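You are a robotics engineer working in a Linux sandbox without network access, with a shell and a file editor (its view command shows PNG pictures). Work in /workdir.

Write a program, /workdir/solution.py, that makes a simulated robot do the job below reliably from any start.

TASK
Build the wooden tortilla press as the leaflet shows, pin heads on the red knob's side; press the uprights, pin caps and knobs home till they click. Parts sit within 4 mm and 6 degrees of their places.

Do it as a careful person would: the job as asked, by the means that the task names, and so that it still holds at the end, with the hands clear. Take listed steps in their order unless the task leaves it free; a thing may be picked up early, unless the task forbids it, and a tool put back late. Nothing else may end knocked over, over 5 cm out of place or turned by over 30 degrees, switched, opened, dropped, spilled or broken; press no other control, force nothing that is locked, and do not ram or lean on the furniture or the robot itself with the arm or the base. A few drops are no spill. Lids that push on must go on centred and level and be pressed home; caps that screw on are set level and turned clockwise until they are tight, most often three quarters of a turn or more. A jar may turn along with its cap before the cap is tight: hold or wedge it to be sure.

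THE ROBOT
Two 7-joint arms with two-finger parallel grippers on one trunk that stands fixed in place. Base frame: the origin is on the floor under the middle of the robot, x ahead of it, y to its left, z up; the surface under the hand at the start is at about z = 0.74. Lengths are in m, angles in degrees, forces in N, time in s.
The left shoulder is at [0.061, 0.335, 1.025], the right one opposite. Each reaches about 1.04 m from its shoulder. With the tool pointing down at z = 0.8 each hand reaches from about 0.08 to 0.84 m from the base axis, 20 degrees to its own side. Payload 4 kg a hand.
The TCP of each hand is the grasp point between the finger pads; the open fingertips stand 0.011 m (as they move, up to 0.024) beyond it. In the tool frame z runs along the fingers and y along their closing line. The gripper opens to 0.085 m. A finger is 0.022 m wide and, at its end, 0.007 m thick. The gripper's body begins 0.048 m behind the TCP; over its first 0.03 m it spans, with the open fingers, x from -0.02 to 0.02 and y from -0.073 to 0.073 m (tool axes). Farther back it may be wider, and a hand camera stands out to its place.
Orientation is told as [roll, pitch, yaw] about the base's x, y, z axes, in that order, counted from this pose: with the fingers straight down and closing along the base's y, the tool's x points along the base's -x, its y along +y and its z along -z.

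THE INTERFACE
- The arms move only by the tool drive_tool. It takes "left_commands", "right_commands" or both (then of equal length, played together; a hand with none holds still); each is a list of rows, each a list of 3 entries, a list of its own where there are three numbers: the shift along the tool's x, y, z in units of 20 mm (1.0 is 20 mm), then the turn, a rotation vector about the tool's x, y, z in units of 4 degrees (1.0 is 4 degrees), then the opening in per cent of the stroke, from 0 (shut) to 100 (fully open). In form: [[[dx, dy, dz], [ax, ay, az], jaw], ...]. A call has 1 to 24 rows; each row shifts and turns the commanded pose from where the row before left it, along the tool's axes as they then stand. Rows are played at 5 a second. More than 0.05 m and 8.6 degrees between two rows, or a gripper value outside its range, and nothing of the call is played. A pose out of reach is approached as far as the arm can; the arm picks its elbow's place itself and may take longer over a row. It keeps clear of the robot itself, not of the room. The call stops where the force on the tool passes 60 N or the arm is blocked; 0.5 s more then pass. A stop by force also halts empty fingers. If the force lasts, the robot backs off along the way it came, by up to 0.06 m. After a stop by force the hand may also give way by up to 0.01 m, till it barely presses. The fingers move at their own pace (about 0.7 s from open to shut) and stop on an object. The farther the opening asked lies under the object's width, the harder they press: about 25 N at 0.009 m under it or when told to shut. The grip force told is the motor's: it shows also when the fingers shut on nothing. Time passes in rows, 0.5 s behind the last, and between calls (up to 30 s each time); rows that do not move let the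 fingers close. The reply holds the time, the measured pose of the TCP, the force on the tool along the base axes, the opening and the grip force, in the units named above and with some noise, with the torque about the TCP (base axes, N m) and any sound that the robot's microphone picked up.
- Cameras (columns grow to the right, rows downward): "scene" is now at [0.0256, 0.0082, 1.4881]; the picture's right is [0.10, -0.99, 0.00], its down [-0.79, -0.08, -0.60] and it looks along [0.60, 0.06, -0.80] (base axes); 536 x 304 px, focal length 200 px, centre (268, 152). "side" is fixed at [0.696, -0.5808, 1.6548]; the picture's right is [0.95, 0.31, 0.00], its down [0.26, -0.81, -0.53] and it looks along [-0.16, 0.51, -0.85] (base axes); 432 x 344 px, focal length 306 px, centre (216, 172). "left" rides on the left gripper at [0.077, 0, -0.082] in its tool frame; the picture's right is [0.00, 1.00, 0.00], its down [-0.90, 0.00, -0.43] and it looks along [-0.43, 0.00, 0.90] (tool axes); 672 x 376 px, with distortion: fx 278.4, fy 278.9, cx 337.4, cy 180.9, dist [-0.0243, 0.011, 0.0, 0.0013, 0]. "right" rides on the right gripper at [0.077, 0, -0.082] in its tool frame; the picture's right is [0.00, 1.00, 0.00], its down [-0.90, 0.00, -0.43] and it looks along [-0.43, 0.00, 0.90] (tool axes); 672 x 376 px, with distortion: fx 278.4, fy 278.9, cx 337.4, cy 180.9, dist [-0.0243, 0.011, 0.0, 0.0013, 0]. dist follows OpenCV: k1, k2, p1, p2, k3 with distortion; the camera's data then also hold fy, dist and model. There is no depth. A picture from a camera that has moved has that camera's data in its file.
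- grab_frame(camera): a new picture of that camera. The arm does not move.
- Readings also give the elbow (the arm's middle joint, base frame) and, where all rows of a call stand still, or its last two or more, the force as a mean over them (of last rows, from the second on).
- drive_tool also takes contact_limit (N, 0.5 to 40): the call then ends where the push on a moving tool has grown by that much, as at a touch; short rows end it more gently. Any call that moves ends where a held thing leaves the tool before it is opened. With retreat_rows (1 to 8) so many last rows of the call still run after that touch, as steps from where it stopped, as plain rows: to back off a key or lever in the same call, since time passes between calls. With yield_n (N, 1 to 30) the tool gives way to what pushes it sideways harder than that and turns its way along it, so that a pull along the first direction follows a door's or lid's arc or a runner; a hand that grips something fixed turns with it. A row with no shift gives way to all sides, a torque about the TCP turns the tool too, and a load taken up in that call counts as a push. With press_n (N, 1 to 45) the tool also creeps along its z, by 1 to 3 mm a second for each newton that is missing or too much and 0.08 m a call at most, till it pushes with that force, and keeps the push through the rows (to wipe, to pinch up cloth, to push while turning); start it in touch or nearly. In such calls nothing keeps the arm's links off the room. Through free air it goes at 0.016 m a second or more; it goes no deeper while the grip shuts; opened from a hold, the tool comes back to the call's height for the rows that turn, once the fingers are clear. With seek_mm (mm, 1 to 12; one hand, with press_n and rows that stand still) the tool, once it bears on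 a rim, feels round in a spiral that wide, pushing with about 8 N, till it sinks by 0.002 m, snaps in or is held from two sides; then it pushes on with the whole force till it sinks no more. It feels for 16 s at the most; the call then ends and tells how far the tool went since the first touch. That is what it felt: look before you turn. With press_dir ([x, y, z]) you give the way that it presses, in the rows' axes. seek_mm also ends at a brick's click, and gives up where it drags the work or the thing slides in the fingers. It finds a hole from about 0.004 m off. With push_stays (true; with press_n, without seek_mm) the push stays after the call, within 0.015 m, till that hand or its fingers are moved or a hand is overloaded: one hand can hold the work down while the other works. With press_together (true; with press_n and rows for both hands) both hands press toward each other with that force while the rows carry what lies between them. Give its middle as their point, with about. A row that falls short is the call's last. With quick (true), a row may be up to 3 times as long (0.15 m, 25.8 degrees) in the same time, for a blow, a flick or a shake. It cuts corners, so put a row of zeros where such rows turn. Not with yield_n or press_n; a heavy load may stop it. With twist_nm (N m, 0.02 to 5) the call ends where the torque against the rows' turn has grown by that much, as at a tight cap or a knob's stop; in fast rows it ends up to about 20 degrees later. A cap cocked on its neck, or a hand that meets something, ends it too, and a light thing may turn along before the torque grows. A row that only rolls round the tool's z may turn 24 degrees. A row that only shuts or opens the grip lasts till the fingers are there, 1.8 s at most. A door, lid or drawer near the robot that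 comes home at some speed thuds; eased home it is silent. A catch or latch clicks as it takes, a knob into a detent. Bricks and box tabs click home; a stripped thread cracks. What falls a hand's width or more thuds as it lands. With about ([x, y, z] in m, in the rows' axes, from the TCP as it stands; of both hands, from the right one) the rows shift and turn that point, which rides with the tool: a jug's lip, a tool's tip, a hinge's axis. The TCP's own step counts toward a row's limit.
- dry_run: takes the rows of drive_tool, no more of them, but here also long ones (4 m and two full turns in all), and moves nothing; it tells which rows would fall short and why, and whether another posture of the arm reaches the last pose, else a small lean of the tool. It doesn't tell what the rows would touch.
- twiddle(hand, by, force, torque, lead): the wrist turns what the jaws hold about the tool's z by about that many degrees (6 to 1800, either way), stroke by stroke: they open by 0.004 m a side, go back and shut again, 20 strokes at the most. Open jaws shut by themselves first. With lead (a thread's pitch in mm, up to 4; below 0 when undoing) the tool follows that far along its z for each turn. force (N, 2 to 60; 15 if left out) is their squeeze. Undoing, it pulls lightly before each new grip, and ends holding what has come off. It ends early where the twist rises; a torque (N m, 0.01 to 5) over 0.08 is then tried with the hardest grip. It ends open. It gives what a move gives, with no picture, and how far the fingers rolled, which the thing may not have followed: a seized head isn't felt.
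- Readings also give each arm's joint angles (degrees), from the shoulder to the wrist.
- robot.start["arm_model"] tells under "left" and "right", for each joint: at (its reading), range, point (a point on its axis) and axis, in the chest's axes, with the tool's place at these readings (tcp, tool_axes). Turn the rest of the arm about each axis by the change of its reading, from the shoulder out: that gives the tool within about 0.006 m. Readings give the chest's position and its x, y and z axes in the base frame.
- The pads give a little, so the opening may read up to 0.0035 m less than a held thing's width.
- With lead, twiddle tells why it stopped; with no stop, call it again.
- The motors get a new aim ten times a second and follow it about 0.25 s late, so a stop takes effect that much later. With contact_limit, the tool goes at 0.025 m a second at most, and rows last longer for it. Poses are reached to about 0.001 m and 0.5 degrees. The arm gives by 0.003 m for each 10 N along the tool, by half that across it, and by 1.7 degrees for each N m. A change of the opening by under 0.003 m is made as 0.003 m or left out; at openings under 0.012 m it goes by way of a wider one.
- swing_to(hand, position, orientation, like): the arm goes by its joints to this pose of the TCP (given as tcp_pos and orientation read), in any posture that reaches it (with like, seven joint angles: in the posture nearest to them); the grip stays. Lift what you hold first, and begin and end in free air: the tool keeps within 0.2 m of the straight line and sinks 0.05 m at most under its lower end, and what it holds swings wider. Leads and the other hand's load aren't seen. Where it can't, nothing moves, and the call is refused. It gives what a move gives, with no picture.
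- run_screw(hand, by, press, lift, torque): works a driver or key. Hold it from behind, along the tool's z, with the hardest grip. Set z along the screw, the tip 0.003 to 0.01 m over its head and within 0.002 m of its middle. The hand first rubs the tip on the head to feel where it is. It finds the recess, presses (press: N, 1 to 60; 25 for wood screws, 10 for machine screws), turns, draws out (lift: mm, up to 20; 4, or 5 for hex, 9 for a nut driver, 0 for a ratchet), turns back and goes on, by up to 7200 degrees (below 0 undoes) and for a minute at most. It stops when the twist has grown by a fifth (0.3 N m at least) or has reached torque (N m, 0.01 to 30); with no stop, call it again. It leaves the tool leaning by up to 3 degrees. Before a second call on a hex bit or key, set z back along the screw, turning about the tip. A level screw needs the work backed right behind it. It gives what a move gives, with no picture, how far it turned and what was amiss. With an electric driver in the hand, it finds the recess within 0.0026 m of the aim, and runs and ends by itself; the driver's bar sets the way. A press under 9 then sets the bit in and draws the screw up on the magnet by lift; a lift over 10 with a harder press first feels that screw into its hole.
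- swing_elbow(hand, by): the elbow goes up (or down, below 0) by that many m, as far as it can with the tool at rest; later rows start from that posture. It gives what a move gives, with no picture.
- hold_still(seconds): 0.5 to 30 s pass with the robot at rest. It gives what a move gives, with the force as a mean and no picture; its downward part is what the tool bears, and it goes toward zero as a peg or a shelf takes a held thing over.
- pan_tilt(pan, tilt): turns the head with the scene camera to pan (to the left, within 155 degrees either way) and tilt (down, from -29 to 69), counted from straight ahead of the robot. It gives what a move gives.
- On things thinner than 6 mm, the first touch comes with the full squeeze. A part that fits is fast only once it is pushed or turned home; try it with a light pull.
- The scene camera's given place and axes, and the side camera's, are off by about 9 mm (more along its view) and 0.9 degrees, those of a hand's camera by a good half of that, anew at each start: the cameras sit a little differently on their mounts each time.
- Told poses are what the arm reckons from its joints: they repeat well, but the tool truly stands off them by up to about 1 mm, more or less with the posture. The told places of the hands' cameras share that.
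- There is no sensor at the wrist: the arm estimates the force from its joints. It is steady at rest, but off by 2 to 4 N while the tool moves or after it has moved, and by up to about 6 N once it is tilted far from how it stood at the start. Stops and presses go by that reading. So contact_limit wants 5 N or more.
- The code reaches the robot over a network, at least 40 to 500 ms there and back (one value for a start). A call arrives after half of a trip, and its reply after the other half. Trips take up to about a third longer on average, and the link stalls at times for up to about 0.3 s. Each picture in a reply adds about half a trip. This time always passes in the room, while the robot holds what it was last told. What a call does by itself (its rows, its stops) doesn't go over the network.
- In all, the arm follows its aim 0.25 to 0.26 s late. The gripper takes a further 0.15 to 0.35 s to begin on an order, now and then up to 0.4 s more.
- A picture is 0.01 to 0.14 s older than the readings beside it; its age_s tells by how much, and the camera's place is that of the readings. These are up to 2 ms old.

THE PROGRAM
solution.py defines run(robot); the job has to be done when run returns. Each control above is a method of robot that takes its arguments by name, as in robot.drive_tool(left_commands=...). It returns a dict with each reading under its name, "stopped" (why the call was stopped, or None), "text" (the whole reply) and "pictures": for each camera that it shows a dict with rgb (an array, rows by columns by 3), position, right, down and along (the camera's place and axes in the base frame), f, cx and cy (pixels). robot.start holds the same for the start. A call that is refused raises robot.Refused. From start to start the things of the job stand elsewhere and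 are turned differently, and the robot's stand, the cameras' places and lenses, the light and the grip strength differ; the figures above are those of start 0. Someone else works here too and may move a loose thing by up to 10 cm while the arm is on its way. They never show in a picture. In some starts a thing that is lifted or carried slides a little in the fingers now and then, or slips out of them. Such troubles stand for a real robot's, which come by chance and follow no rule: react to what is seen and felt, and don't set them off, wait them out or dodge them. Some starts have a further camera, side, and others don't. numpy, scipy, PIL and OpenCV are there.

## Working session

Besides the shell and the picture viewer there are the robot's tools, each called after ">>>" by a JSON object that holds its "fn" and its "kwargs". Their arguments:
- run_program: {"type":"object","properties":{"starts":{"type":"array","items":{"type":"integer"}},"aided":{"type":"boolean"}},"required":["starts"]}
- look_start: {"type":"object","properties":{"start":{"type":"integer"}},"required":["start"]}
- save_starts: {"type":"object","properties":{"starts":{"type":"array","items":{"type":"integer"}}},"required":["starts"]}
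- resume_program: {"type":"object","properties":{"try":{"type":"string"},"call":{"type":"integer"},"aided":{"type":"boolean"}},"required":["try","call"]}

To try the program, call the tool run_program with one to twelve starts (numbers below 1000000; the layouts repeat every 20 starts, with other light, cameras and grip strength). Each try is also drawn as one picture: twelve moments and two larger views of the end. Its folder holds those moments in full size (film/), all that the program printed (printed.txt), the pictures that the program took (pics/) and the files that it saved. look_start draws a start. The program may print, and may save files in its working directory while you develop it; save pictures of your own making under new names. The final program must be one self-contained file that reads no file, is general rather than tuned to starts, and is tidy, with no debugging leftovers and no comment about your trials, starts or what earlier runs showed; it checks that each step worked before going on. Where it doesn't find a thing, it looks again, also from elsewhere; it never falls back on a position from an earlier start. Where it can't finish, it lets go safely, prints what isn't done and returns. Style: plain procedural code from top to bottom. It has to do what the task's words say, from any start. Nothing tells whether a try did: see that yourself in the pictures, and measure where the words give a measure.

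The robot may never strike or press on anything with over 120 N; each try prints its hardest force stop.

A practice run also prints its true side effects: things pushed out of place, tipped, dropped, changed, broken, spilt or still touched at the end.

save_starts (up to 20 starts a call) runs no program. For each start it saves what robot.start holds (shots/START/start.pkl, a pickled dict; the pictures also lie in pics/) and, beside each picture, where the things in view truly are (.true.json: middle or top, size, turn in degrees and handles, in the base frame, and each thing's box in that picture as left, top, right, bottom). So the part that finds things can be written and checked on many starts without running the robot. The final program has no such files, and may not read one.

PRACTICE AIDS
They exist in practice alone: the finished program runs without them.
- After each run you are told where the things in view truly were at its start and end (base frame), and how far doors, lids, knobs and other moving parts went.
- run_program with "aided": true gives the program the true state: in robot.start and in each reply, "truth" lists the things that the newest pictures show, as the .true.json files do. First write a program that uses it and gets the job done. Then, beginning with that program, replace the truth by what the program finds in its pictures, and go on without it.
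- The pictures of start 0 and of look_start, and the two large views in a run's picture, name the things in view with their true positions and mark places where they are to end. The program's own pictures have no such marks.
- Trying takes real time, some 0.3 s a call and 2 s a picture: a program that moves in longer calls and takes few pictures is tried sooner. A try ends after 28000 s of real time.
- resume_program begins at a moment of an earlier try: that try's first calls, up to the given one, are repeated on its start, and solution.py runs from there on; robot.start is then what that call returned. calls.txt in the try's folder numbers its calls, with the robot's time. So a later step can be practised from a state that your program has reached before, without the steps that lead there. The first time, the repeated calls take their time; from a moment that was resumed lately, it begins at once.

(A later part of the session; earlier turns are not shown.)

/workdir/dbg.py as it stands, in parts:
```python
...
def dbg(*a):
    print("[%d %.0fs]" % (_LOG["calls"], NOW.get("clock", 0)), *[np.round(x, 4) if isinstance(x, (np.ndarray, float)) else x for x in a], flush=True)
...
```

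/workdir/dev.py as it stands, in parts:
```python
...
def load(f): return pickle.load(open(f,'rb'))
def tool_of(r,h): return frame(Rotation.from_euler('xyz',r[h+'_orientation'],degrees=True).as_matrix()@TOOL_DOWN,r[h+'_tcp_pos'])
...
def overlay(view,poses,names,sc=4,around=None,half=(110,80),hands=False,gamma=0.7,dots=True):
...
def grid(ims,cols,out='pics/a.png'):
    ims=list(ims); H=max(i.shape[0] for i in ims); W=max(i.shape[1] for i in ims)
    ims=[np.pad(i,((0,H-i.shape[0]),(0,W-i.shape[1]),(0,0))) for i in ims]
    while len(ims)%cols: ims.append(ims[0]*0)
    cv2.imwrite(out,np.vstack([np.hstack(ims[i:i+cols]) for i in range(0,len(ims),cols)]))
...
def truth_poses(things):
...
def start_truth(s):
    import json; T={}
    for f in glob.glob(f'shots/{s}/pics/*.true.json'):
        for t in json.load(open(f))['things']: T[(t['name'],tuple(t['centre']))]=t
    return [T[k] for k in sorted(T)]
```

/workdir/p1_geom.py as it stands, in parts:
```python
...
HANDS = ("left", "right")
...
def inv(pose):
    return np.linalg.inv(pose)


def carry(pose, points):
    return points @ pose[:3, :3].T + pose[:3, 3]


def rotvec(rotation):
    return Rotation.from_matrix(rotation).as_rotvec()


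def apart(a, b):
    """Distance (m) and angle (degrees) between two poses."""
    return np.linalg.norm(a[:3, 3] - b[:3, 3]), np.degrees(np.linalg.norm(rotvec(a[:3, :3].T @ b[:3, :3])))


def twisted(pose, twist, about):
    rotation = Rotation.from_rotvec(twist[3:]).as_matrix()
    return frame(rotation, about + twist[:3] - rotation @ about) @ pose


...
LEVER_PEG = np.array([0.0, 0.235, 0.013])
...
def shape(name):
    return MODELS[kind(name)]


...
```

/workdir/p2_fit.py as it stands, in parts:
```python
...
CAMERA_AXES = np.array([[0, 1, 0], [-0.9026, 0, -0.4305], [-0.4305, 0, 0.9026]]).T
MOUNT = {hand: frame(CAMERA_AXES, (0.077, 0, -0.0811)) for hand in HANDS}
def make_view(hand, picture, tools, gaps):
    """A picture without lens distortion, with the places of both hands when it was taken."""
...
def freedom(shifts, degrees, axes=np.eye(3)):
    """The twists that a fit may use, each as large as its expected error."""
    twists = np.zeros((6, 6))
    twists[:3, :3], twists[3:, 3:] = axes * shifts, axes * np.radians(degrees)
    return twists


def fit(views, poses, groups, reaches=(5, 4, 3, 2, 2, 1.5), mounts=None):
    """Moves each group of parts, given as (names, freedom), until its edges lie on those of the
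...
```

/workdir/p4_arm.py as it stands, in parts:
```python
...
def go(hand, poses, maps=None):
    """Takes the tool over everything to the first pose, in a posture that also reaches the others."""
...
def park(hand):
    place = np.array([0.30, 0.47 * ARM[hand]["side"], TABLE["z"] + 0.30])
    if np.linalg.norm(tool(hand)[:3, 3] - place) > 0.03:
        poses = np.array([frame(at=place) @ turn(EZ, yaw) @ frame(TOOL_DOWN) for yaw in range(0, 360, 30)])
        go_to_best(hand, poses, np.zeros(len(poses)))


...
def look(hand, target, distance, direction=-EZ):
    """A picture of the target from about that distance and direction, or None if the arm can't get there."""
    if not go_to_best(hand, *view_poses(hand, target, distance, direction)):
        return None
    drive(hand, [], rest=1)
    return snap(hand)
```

>>> {"fn": "run_program", "kwargs": {"starts": [7], "aided": true}}

```text
start 7: the program ran to its end; ended at 281 s after 154 calls; force stops 0; side effects: none; picture: runs/006_start7/film.png
truly, at the start (base frame, m): tortilla press base middle [0.482, 0.013, 0.756], turned -94.0 degrees; long pin middle [0.47, -0.288, 0.802], turned -90.0 degrees; short pin middle [0.47, -0.345, 0.79], turned -90.0 degrees; press plate middle [0.45, 0.342, 0.769], turned -90.0 degrees; press lever middle [0.449, 0.202, 0.765], turned -90.0 degrees; hinge cheek middle [0.613, -0.133, 0.749], turned -172.0 degrees; hinge cheek middle [0.629, -0.207, 0.749], turned -154.0 degrees; lever post middle [0.545, -0.288, 0.798], turned -90.0 degrees; lever post middle [0.6, -0.347, 0.749], turned -83.0 degrees; pin cap middle [0.47, -0.232, 0.776], turned -90.0 degrees; pin cap middle [0.47, -0.175, 0.776], turned -90.0 degrees; small red knob middle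 [0.405, -0.205, 0.782], turned -90.0 degrees; large green knob middle [0.405, -0.31, 0.786], turned -90.0 degrees; socket block middle [0.475, -0.26, 0.754], turned -90.0 degrees; parts board middle [0.45, 0.307, 0.743], turned -90.0 degrees; leaflet middle [0.823, 0.014, 0.873], turned -89.0 degrees
truly, at the end (base frame, m): tortilla press base middle [0.482, 0.013, 0.756], turned -94.0 degrees; long pin middle [0.47, -0.288, 0.802], turned -90.0 degrees; short pin middle [0.47, -0.345, 0.79], turned -90.0 degrees; press plate middle [0.45, 0.342, 0.769], turned -90.0 degrees; press lever middle [0.449, 0.202, 0.765], turned -90.0 degrees; hinge cheek middle [0.613, -0.133, 0.749], turned -172.0 degrees; hinge cheek middle [0.629, -0.207, 0.749], turned -154.0 degrees; lever post middle [0.545, -0.288, 0.798], turned -90.0 degrees; lever post middle [0.6, -0.347, 0.749], turned -83.0 degrees; pin cap middle [0.47, -0.232, 0.776], turned -90.0 degrees; pin cap middle [0.47, -0.175, 0.776], turned -90.0 degrees; small red knob middle [0.405, -0.205, 0.782], turned -90.0 degrees; large green knob middle [0.405, -0.31, 0.786], turned -90.0 degrees; parts board middle [0.45, 0.307, 0.743], turned -90.0 degrees; mill spindle middle [0.595, 0.598, 0.838], turned -90.0 degrees; socket block middle [0.475, -0.26, 0.754], turned -90.0 degrees
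9.7, 47.1, 5.3] [39.9, -30.1, -141.0] 5.7404
[49 85s] lhole True [-12.7, 39.9, -2.0, 122.5, -43.6, 51.4, -41.3] [-17.5, -37.8, -83.9] 3.9078
[55 96s] base True [2.5, 64.1, -67.1, 58.9, 36.3, 87.6, 96.3] [0.2, 20.0, -30.0] 3.828
[59 102s] base True [23.6, 51.4, -62.5, 88.0, 64.3, 82.1, 108.7] [-17.0, -11.0, 28.5] 3.5443
[63 108s] base True [-33.9, 84.8, -83.5, 84.5, 33.5, 62.8, 114.3] [39.2, 38.3, -17.2] 3.8986
[67 114s] base True [7.4, 60.3, -53.0, 55.8, 25.4, 85.9, 43.7] [-17.4, 9.3, -90.6] 3.5087
[71 118s] base True [30.9, 51.0, -46.5, 71.8, 48.7, 82.9, 42.1] [1.2, -16.3, -58.0] 3.0888
[75 124s] c1 True [-12.7, 66.6, -52.2, 66.1, 35.2, 69.3, 58.0] [-8.5, 12.0, -90.6] 3.3987
[80 135s] c1 True [-5.0, 57.4, -15.0, 71.9, -24.3, 56.8, -109.2] [21.6, -25.3, 55.0] 5.6317
[84 141s] c2 True [18.9, 51.7, -3.3, 74.9, 14.2, 56.2, -90.5] [3.0, 8.9, 118.8] 3.9017
[88 147s] c2 True [-21.1, 54.4, -24.9, 86.1, -25.4, 41.3, -88.1] [8.7, -35.8, 63.3] 3.4955
[92 152s] p1 True [26.9, 42.7, 9.2, 88.6, 14.8, 57.0, -118.9] [0.1, 19.8, 89.8] 3.298
[96 159s] p1 True [-29.4, 54.6, -7.2, 82.6, -46.3, 70.5, -111.5] [49.4, -18.6, 8.4] 4.2736
[100 165s] p2 True [10.9, 65.6, 17.6, 48.2, -6.6, 84.9, -149.1] [0.1, 19.6, 30.3] 3.7634
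[104 171s] p2 True [-27.3, 62.6, -8.9, 65.8, -31.3, 73.7, -102.4] [35.1, -24.9, 32.9] 3.5933
[110 187s] red True [42.1, 46.2, -26.2, 120.5, 70.6, 70.9, 63.5] [-41.6, -27.3, 17.3] 8.2859
[114 193s] gre True [5.1, 35.2, -40.9, 133.3, 75.6, 51.4, 159.4] [-20.1, 18.5, 83.4] 4.3986
[115 198s]    drive_tool {} ['right hand out of reach, approached as far as the arm can: row 9 (row 9: joint 6, 7 at its end (1 is at the shoulder); short by 0.024 m and 0.0 degrees)']
[116 203s]    swing_to {'hand': 'right'} []
[120 208s] cap True [14.2, 61.6, -56.9, 129.0, 95.5, 98.1, 32.0] [-25.0, -46.5, -1.0] 8.8808
[122 222s]    swing_to {'hand': 'right'} []
[126 227s] pin True [-87.4, 68.6, -53.8, 117.0, -14.2, 36.0, -10.6] [-54.2, -37.2, 127.9] 10.4242
[128 240s]    swing_to {'hand': 'right'} []
[132 245s] pin True [7.8, 55.5, -62.3, 125.7, 84.3, 96.7, 64.8] [-41.3, -27.1, 17.2] 10.2089
[138 258s] [[0.728  0.1   ]
 [0.6708 0.    ]
 [0.7    0.    ]
 [0.8832 0.    ]]
[142 264s] [[0.8062 0.    ]
 [0.4583 0.1   ]
 [0.6481 0.    ]
 [0.469  0.    ]]
[146 269s] [[0.7348 0.    ]
 [0.5745 0.    ]
 [1.2    0.    ]
 [0.5477 0.    ]]
[150 275s] [[0.5099 0.    ]
 [0.6782 0.    ]
 [0.4123 0.    ]
 [0.4123 0.    ]]
[154 281s] [[0.7681 0.1   ]
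 [0.4123 0.    ]
 [0.4123 0.    ]
 [0.8602 0.    ]]
```

```bash
cd /workdir; cat >> dev.py <<'E'
def view_of(f,use_axes=False):
    d=load(f); pic=dict(d['pic']); pic['rgb']=cv2.imdecode(pic['rgb'],1); h=d['hand']
    tools={k:tool_of(d['r'],k) for k in HANDS}
    if use_axes: tools[h][:3,:3]=Rotation.from_matrix(np.array([pic['right'],pic['down'],pic['along']]).T@CAMERA_AXES.T).as_matrix()
    v=make_view(h,pic,tools,{k:d['r'][k+'_finger_gap'] for k in HANDS}); v['file']=f; v['d']=d; v['pic']=pic; return v
def views_of(run,pat='*',**k): return [view_of(f,**k) for f in sorted(glob.glob(f'runs/{run}*/v[0-9]*{pat}.pkl'))]
E
cat > t1.py <<'E'
exec(open('dev.py').read())
M0=dict(MOUNT)
for ax in (False,True):
    MOUNT.update(M0)
    V=views_of('006',use_axes=ax)
    P=truth_poses(start_truth(7))
    flat=freedom((.002,.002,0),(0,0,1))
    for r in ((10,8,6,5,4,3),(3,2,2,1.5,1.5,1.5)):
        P,q=fit(V,P,[([n],flat) for n in ('base','block')],r,freedom((.005,)*3,(.6,)*3))
    print(q,[MOUNT[h][:3,3] for h in HANDS])
    for n in('base','block'): print(P[n][:3,3],np.degrees(rotvec(P[n][:3,:3])))
    E=[]
    for v in V:
        if 'base' in v['file']:
            Q,q=fit([v],P,[(['base'],freedom((.002,.002,0),(0,0,1)))],(2,2,1.5,1.5)); print(v['file'][-16:],(Q['base'][:3,3]-P['base'][:3,3])*1000,round(apart(Q['base'],P['base'])[1],2),q, (inv(v['tools'][v['hand']])@np.r_[v['pic']['position'],1])[:3])
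pickle.dump((P,MOUNT),open('cal7.pkl','wb'))
for n in ('cheek 1','cheek 2','post 2'):
    best=None
    for fl in (0,180):
        Q=dict(P); Q[n]=twisted(P[n],np.r_[0,0,0,0,0,np.radians(fl)],carry(P[n],shape(n)['middle']))
        Q,q=fit(V,Q,[([n],flat)]); print(n,fl,q)
        if best is None or q[n][0]>best[0]: best=(q[n][0],Q)
    P=best[1]
P,q=fit(V,P,[([n],freedom((.002,.002,0),(0,0,1))) for n in P if n not in('base','block','board','leaflet')],(3,2,2,1.5)); print(q)
pickle.dump((P,MOUNT),open('cal7.pkl','wb'))
print([v['file'][-16:] for v in V])
g=lambda t:[v for v in V if t in v['file']]
Pp=P['plate'];Pl=P['lever']
L=[(g('lug')[0],carry(Pp,np.array([0,.1,.02]))),(g('lug')[1],carry(Pp,np.array([0,.1,.02]))),(g('ppeg')[0],carry(Pp,np.array([.035,-.06,.03]))),(g('ppeg')[1],carry(Pp,np.array([.035,-.06,.03]))),(g('lpeg')[0],carry(Pl,LEVER_PEG)),(g('lhole')[0],Pl[:3,3])]
grid([overlay(v,P,P,4,c,(78,70)) for v,c in L],3)
mid=lambda n: carry(P[n],shape(n)['middle'])
L=[(g('_c1')[0],mid('cheek 1')),(g('_c1')[1],mid('cheek 1')),(g('_p1')[1],mid('post 1')+(0,0,.02)),(g('_red')[0],mid('red knob')),(g('_gre')[0],mid('green knob')),(g('_cap')[0],mid('cap 1')),(g('_pin')[0],mid('short pin')+(0,0,.02)),(g('_p2')[0],mid('post 2')+(0,-.02,0))]
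grid([overlay(v,P,P,4,c,(60,62)) for v,c in L],4,'pics/b.png')
E
python3 t1.py
```

```text
{'base': (np.float64(0.9535935268919562), np.int64(4007)), 'block': (np.float64(0.9123665480427047), np.int64(2051))} [array([ 0.0741, -0.0026, -0.0796]), array([ 0.0757, -0.0004, -0.0774])]
[0.4818 0.0131 0.772 ] [ -0.      -0.     -94.4965]
[ 0.4747 -0.2601  0.768 ] [  0.       0.     -89.9668]
00_left_base.pkl [0.0031 0.0741 0.    ] 0.06 {'base': (np.float64(0.9762845849802372), np.int64(247))} [ 0.0763 -0.0001 -0.0814]
01_left_base.pkl [-0.0772 -0.0357  0.    ] 0.06 {'base': (np.float64(0.967032967032967), np.int64(264))} [ 0.0767  0.0002 -0.0812]
02_left_base.pkl [ 0.1775 -0.1214  0.    ] 0.02 {'base': (np.float64(0.997275204359673), np.int64(366))} [ 0.0767 -0.0001 -0.0812]
03_left_base.pkl [ 0.3007 -0.1906  0.    ] 0.03 {'base': (np.float64(0.9707792207792207), np.int64(299))} [ 0.0771 -0.0004 -0.0811]
04_left_base.pkl [-0.0086  0.1148  0.    ] 0.03 {'base': (np.float64(0.9964028776978417), np.int64(277))} [ 0.0768 -0.0006 -0.0811]
1_right_base.pkl [-0.2603  0.1364  0.    ] 0.03 {'base': (np.float64(0.9779411764705882), np.int64(266))} [ 0.076   0.0008 -0.0813]
2_right_base.pkl [-0.0886 -0.4301  0.    ] 0.11 {'base': (np.float64(0.9545454545454546), np.int64(273))} [ 0.0758  0.     -0.081 ]
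3_right_base.pkl [-0.3172  0.0459  0.    ] 0.04 {'base': (np.float64(0.9912536443148688), np.int64(340))} [ 0.0759  0.0009 -0.0812]
4_right_base.pkl [0.2784 0.021  0.    ] 0.03 {'base': (np.float64(0.954248366013072), np.int64(292))} [ 0.0773  0.0012 -0.0813]
5_right_base.pkl [ 0.0986 -0.2273  0.    ] 0.09 {'base': (np.float64(0.9869706840390879), np.int64(303))} [ 0.0768  0.0015 -0.0812]
{'base': (np.float64(0.9535935268919562), np.int64(4007)), 'block': (np.float64(0.9072347980470484), np.int64(2044))} [array([ 0.0741, -0.0026, -0.0796]), array([ 0.0757, -0.0007, -0.0774])]
[0.4819 0.013  0.772 ] [ -0.      -0.     -94.5187]
[ 0.4747 -0.2602  0.768 ] [  0.      0.    -89.991]
00_left_base.pkl [-0.0006 -0.0366  0.    ] 0.07 {'base': (np.float64(0.9762845849802372), np.int64(247))} [ 0.0763 -0.0003 -0.0814]
01_left_base.pkl [-0.0847 -0.0846  0.    ] 0.05 {'base': (np.float64(0.967032967032967), np.int64(264))} [ 0.0767  0.0001 -0.0812]
02_left_base.pkl [-0.0628 -0.0453  0.    ] 0.02 {'base': (np.float64(0.997275204359673), np.int64(366))} [ 0.0768 -0.     -0.0812]
03_left_base.pkl [ 0.2328 -0.0816  0.    ] 0.02 {'base': (np.float64(0.9707792207792207), np.int64(299))} [ 0.0771 -0.0005 -0.0811]
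04_left_base.pkl [-0.0323  0.1001  0.    ] 0.04 {'base': (np.float64(0.9927797833935018), np.int64(275))} [ 0.0768 -0.0007 -0.0811]
1_right_base.pkl [-0.0552  0.1151  0.    ] 0.0 {'base': (np.float64(0.9816176470588235), np.int64(267))} [ 0.0759  0.0006 -0.0814]
2_right_base.pkl [-0.1092 -0.5613  0.    ] 0.13 {'base': (np.float64(0.9545454545454546), np.int64(273))} [ 0.0758 -0.0002 -0.081 ]
3_right_base.pkl [-0.088   0.1334  0.    ] 0.0 {'base': (np.float64(0.997093023255814), np.int64(343))} [ 0.0759  0.0009 -0.0813]
4_right_base.pkl [0.3624 0.0821 0.    ] 0.0 {'base': (np.float64(0.9575163398692811), np.int64(293))} [ 0.0773  0.0011 -0.0813]
5_right_base.pkl [-0.0334 -0.3789  0.    ] 0.1 {'base': (np.float64(0.990228013029316), np.int64(304))} [ 0.0767  0.0013 -0.0813]
cheek 1 0 {'cheek 1': (np.float64(0.3818615751789976), np.int64(800))}
cheek 1 180 {'cheek 1': (np.float64(0.7902638762511374), np.int64(1737))}
cheek 2 0 {'cheek 2': (np.float64(0.3823116518483856), np.int64(817))}
cheek 2 180 {'cheek 2': (np.float64(0.8031746031746032), np.int64(1771))}
post 2 0 {'post 2': (np.float64(0.3170506912442396), np.int64(344))}
post 2 180 {'post 2': (np.float64(0.37074517019319225), np.int64(403))}
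{'cheek 1': (np.float64(0.7909090909090909), np.int64(1740)), 'cheek 2': (np.float64(0.7951971001359311), np.int64(1755)), 'green knob': (np.float64(0.5051546391752577), np.int64(441)), 'post 1': (np.float64(0.8789592760180995), np.int64(1554)), 'post 2': (np.float64(0.4094631483166515), np.int64(450)), 'long pin': (np.float64(0.4778660612939841), np.int64(421)), 'cap 1': (np.float64(0.7270341207349081), np.int64(277)), 'cap 2': (np.float64(0.7655502392344498), np.int64(480)), 'lever': (np.float64(0.7383333333333333), np.int64(1772)), 'plate': (np.float64(0.5159663865546219), np.int64(1228)), 'short pin': (np.float64(0.5022288261515602), np.int64(338)), 'red knob': (np.float64(0.6606397774687065), np.int64(475))}
['00_left_base.pkl', '01_left_base.pkl', '02_left_base.pkl', '03_left_base.pkl', '04_left_base.pkl', '5_left_plate.pkl', '006_left_lug.pkl', '07_left_ppeg.pkl', '08_left_ppeg.pkl', '09_left_lpeg.pkl', '0_left_lhole.pkl', '1_right_base.pkl', '2_right_base.pkl', '3_right_base.pkl', '4_right_base.pkl', '5_right_base.pkl', '016_right_c1.pkl', '017_right_c1.pkl', '018_right_c2.pkl', '019_right_c2.pkl', '020_right_p1.pkl', '021_right_p1.pkl', '022_right_p2.pkl', '023_right_p2.pkl', '24_right_red.pkl', '25_right_gre.pkl', '26_right_cap.pkl', '27_right_pin.pkl', '28_right_pin.pkl']Traceback (most recent call last):
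  File "/workdir/t1.py", line 29, in <module>
    L=[(g('lug')[0],carry(Pp,np.array([0,.1,.02]))),(g('lug')[1],carry(Pp,np.array([0,.1,.02]))),(g('ppeg')[0],carry(Pp,np.array([.035,-.06,.03]))),(g('ppeg')[1],carry(Pp,np.array([.035,-.06,.03]))),(g('lpeg')[0],carry(Pl,LEVER_PEG)),(g('lhole')[0],Pl[:3,3])]
                                                     ~~~~~~~~^^^
IndexError: list index out of range
```

View /workdir/pics/a.png

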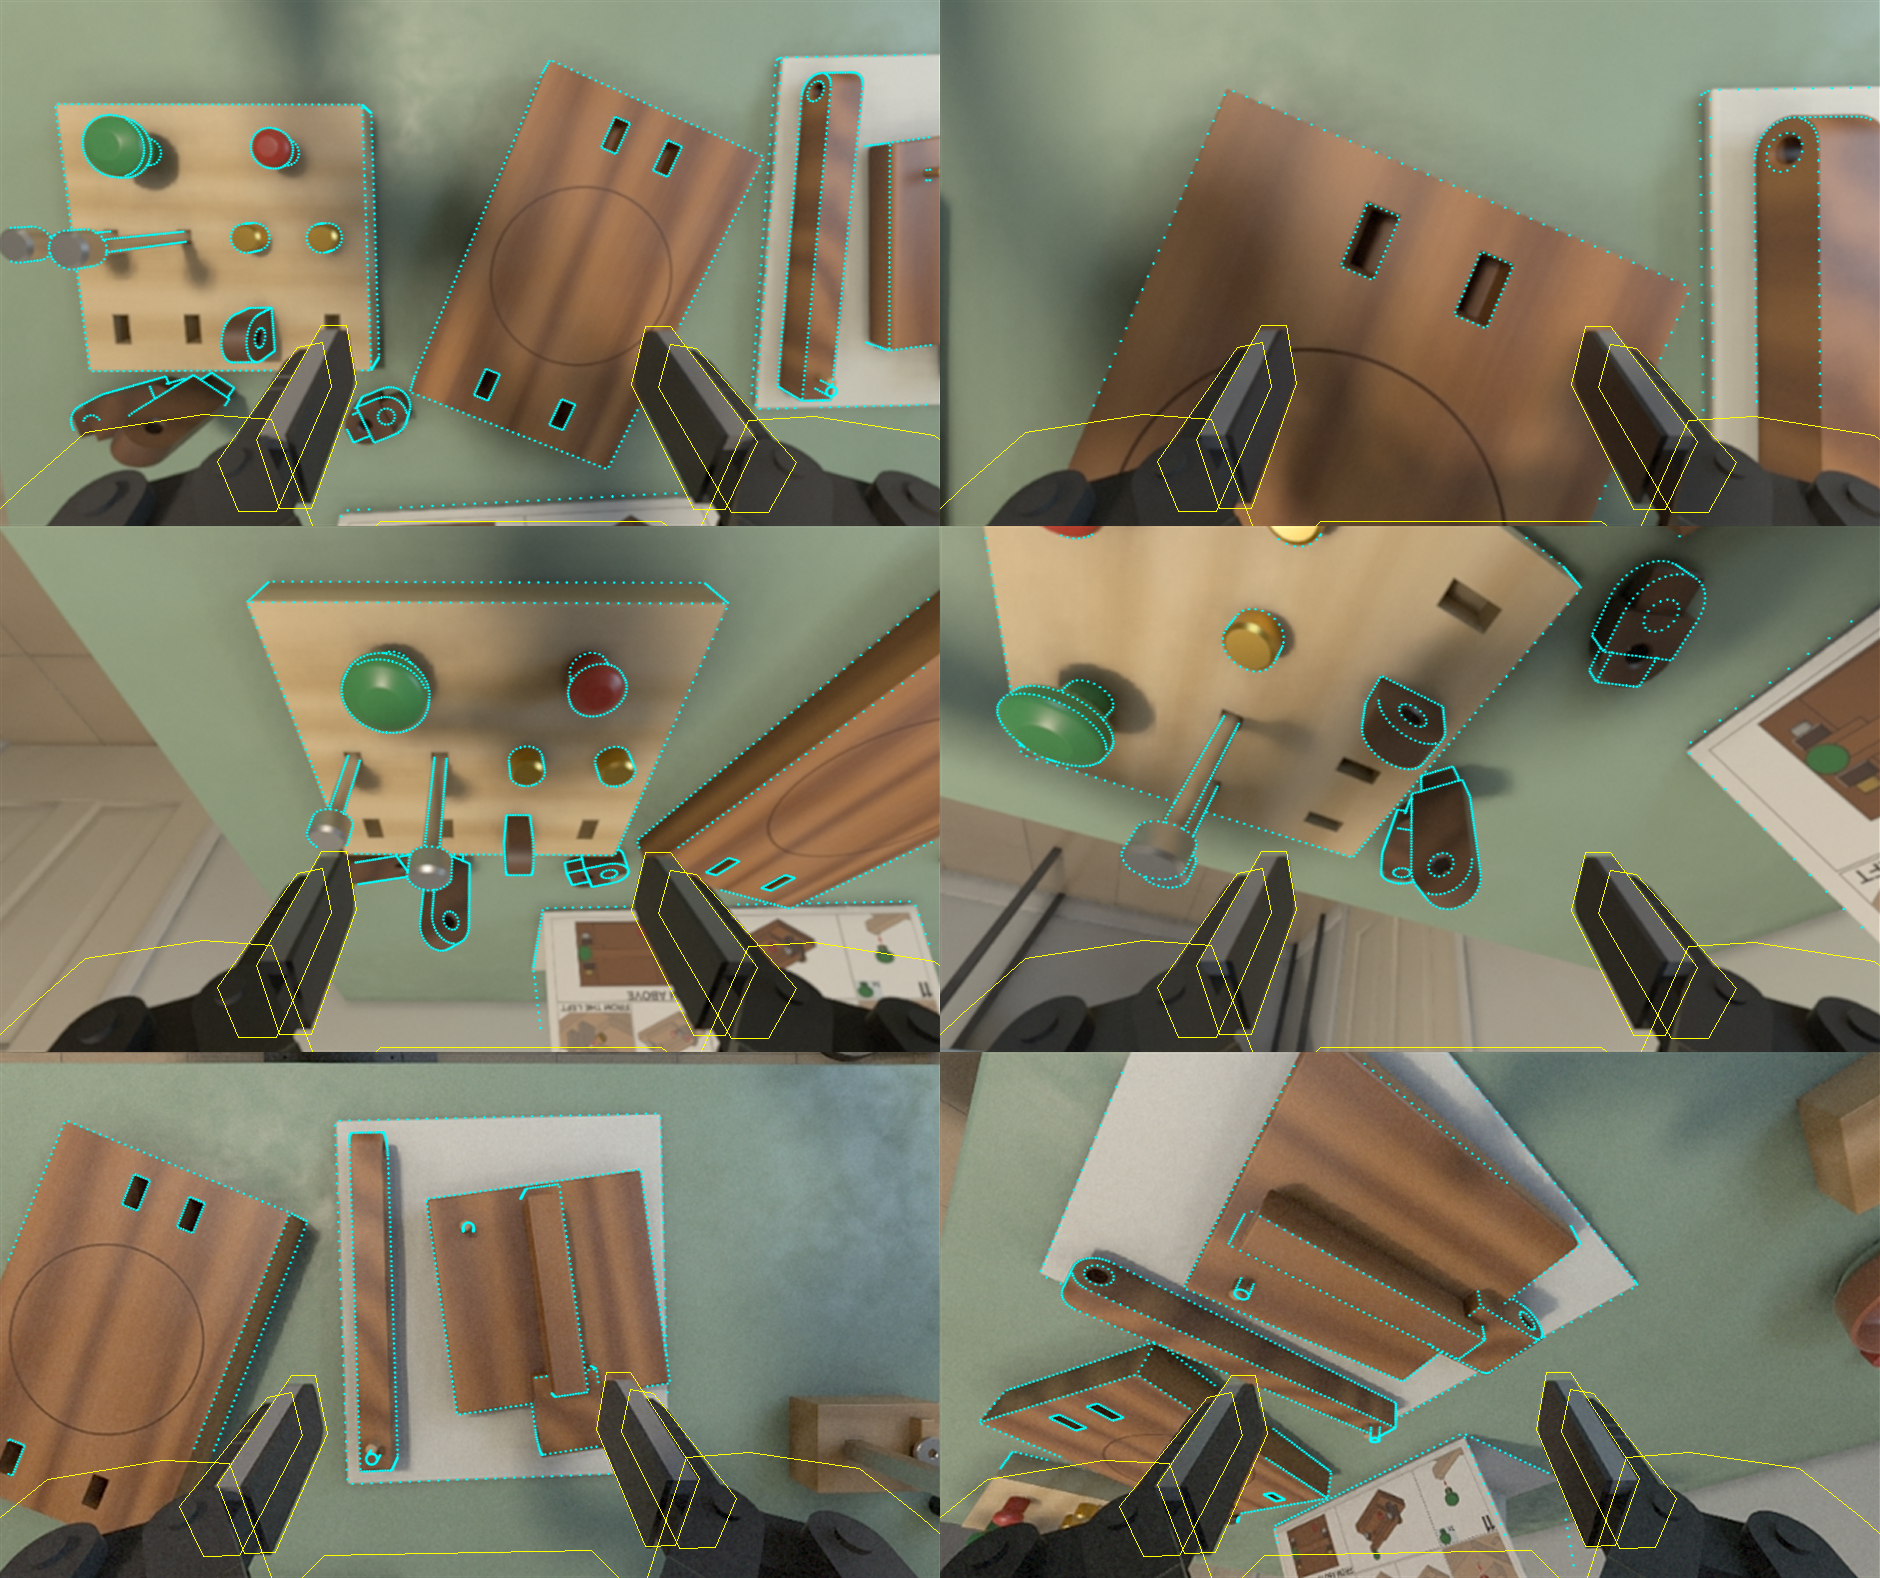

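View /workdir/pics/b.png

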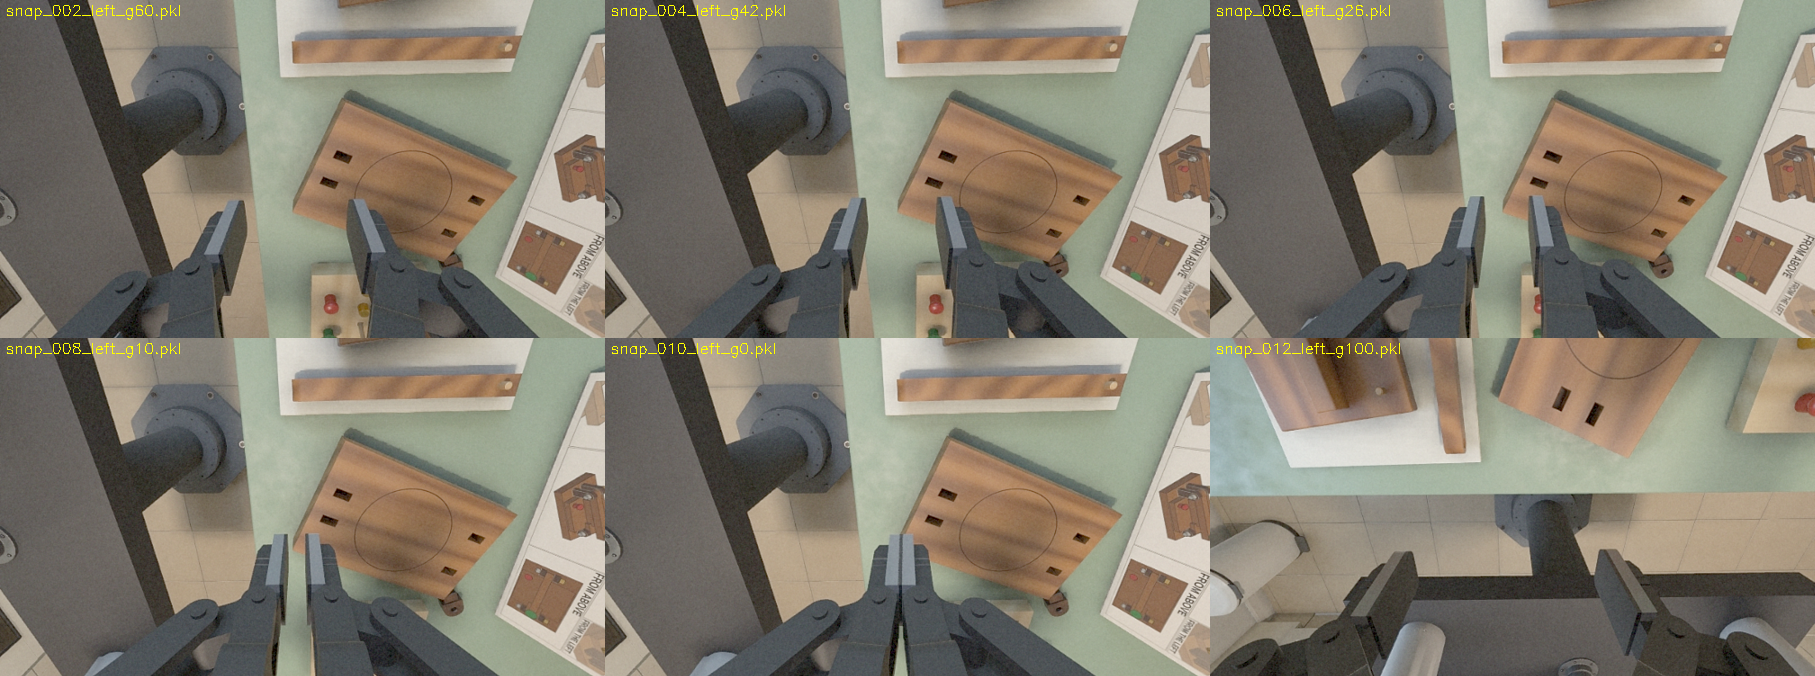

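```bash
cd /workdir
cat > t1.py <<'E'
exec(open('dev.py').read())
V=views_of('006',use_axes=True); P,M=load('cal7.pkl'); MOUNT.update(M)
T=truth_poses(start_truth(7))
for n in ('lever','plate'): P[n]=T[n]
P,q=fit(V,P,[([n],freedom((.002,.002,0),(0,0,1))) for n in P if n not in('base','block','board','leaflet')],(3,2,2,1.5)); print({k:round(v[0],2) for k,v in q.items()})
g=lambda t:[v for v in V if t in v['file']]
Pp=P['plate'];Pl=P['lever']; print(Pp[:3,3],Pl[:3,3])
L=[(g('lug')[0],carry(Pp,np.array([0,.1,.02]))),(g('_plate')[0],carry(Pp,np.array([0,.08,.02]))),(g('ppeg')[0],carry(Pp,np.array([.035,-.06,.03]))),(g('ppeg')[1],carry(Pp,np.array([.035,-.06,.03]))),(g('lpeg')[0],carry(Pl,LEVER_PEG)),(g('lhole')[0],Pl[:3,3])]
grid([overlay(v,P,P,3.5,c,(78,62)) for v,c in L],3)
mid=lambda n: carry(P[n],shape(n)['middle'])
L=[(g('_c1')[0],mid('cheek 1')),(g('_c1')[1],mid('cheek 1')),(g('_p1')[1],mid('post 1')+(0,0,.02)),(g('_red')[0],mid('red knob')),(g('_gre')[0],mid('green knob')),(g('_cap')[0],mid('cap 1')),(g('_pin')[0],mid('short pin')+(0,0,.02)),(g('_p2')[0],mid('post 2')+(0,-.02,0))]
grid([overlay(v,P,P,3.5,c,(60,62)) for v,c in L],4,'pics/b.png')
E
python3 t1.py
```

```text
{'cheek 1': np.float64(0.79), 'cheek 2': np.float64(0.79), 'green knob': np.float64(0.48), 'post 1': np.float64(0.88), 'post 2': np.float64(0.41), 'long pin': np.float64(0.48), 'cap 1': np.float64(0.73), 'cap 2': np.float64(0.77), 'lever': np.float64(0.74), 'plate': np.float64(0.52), 'short pin': np.float64(0.51), 'red knob': np.float64(0.68)}
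[0.43   0.3423 0.7455] [0.3305 0.2018 0.759 ]
```

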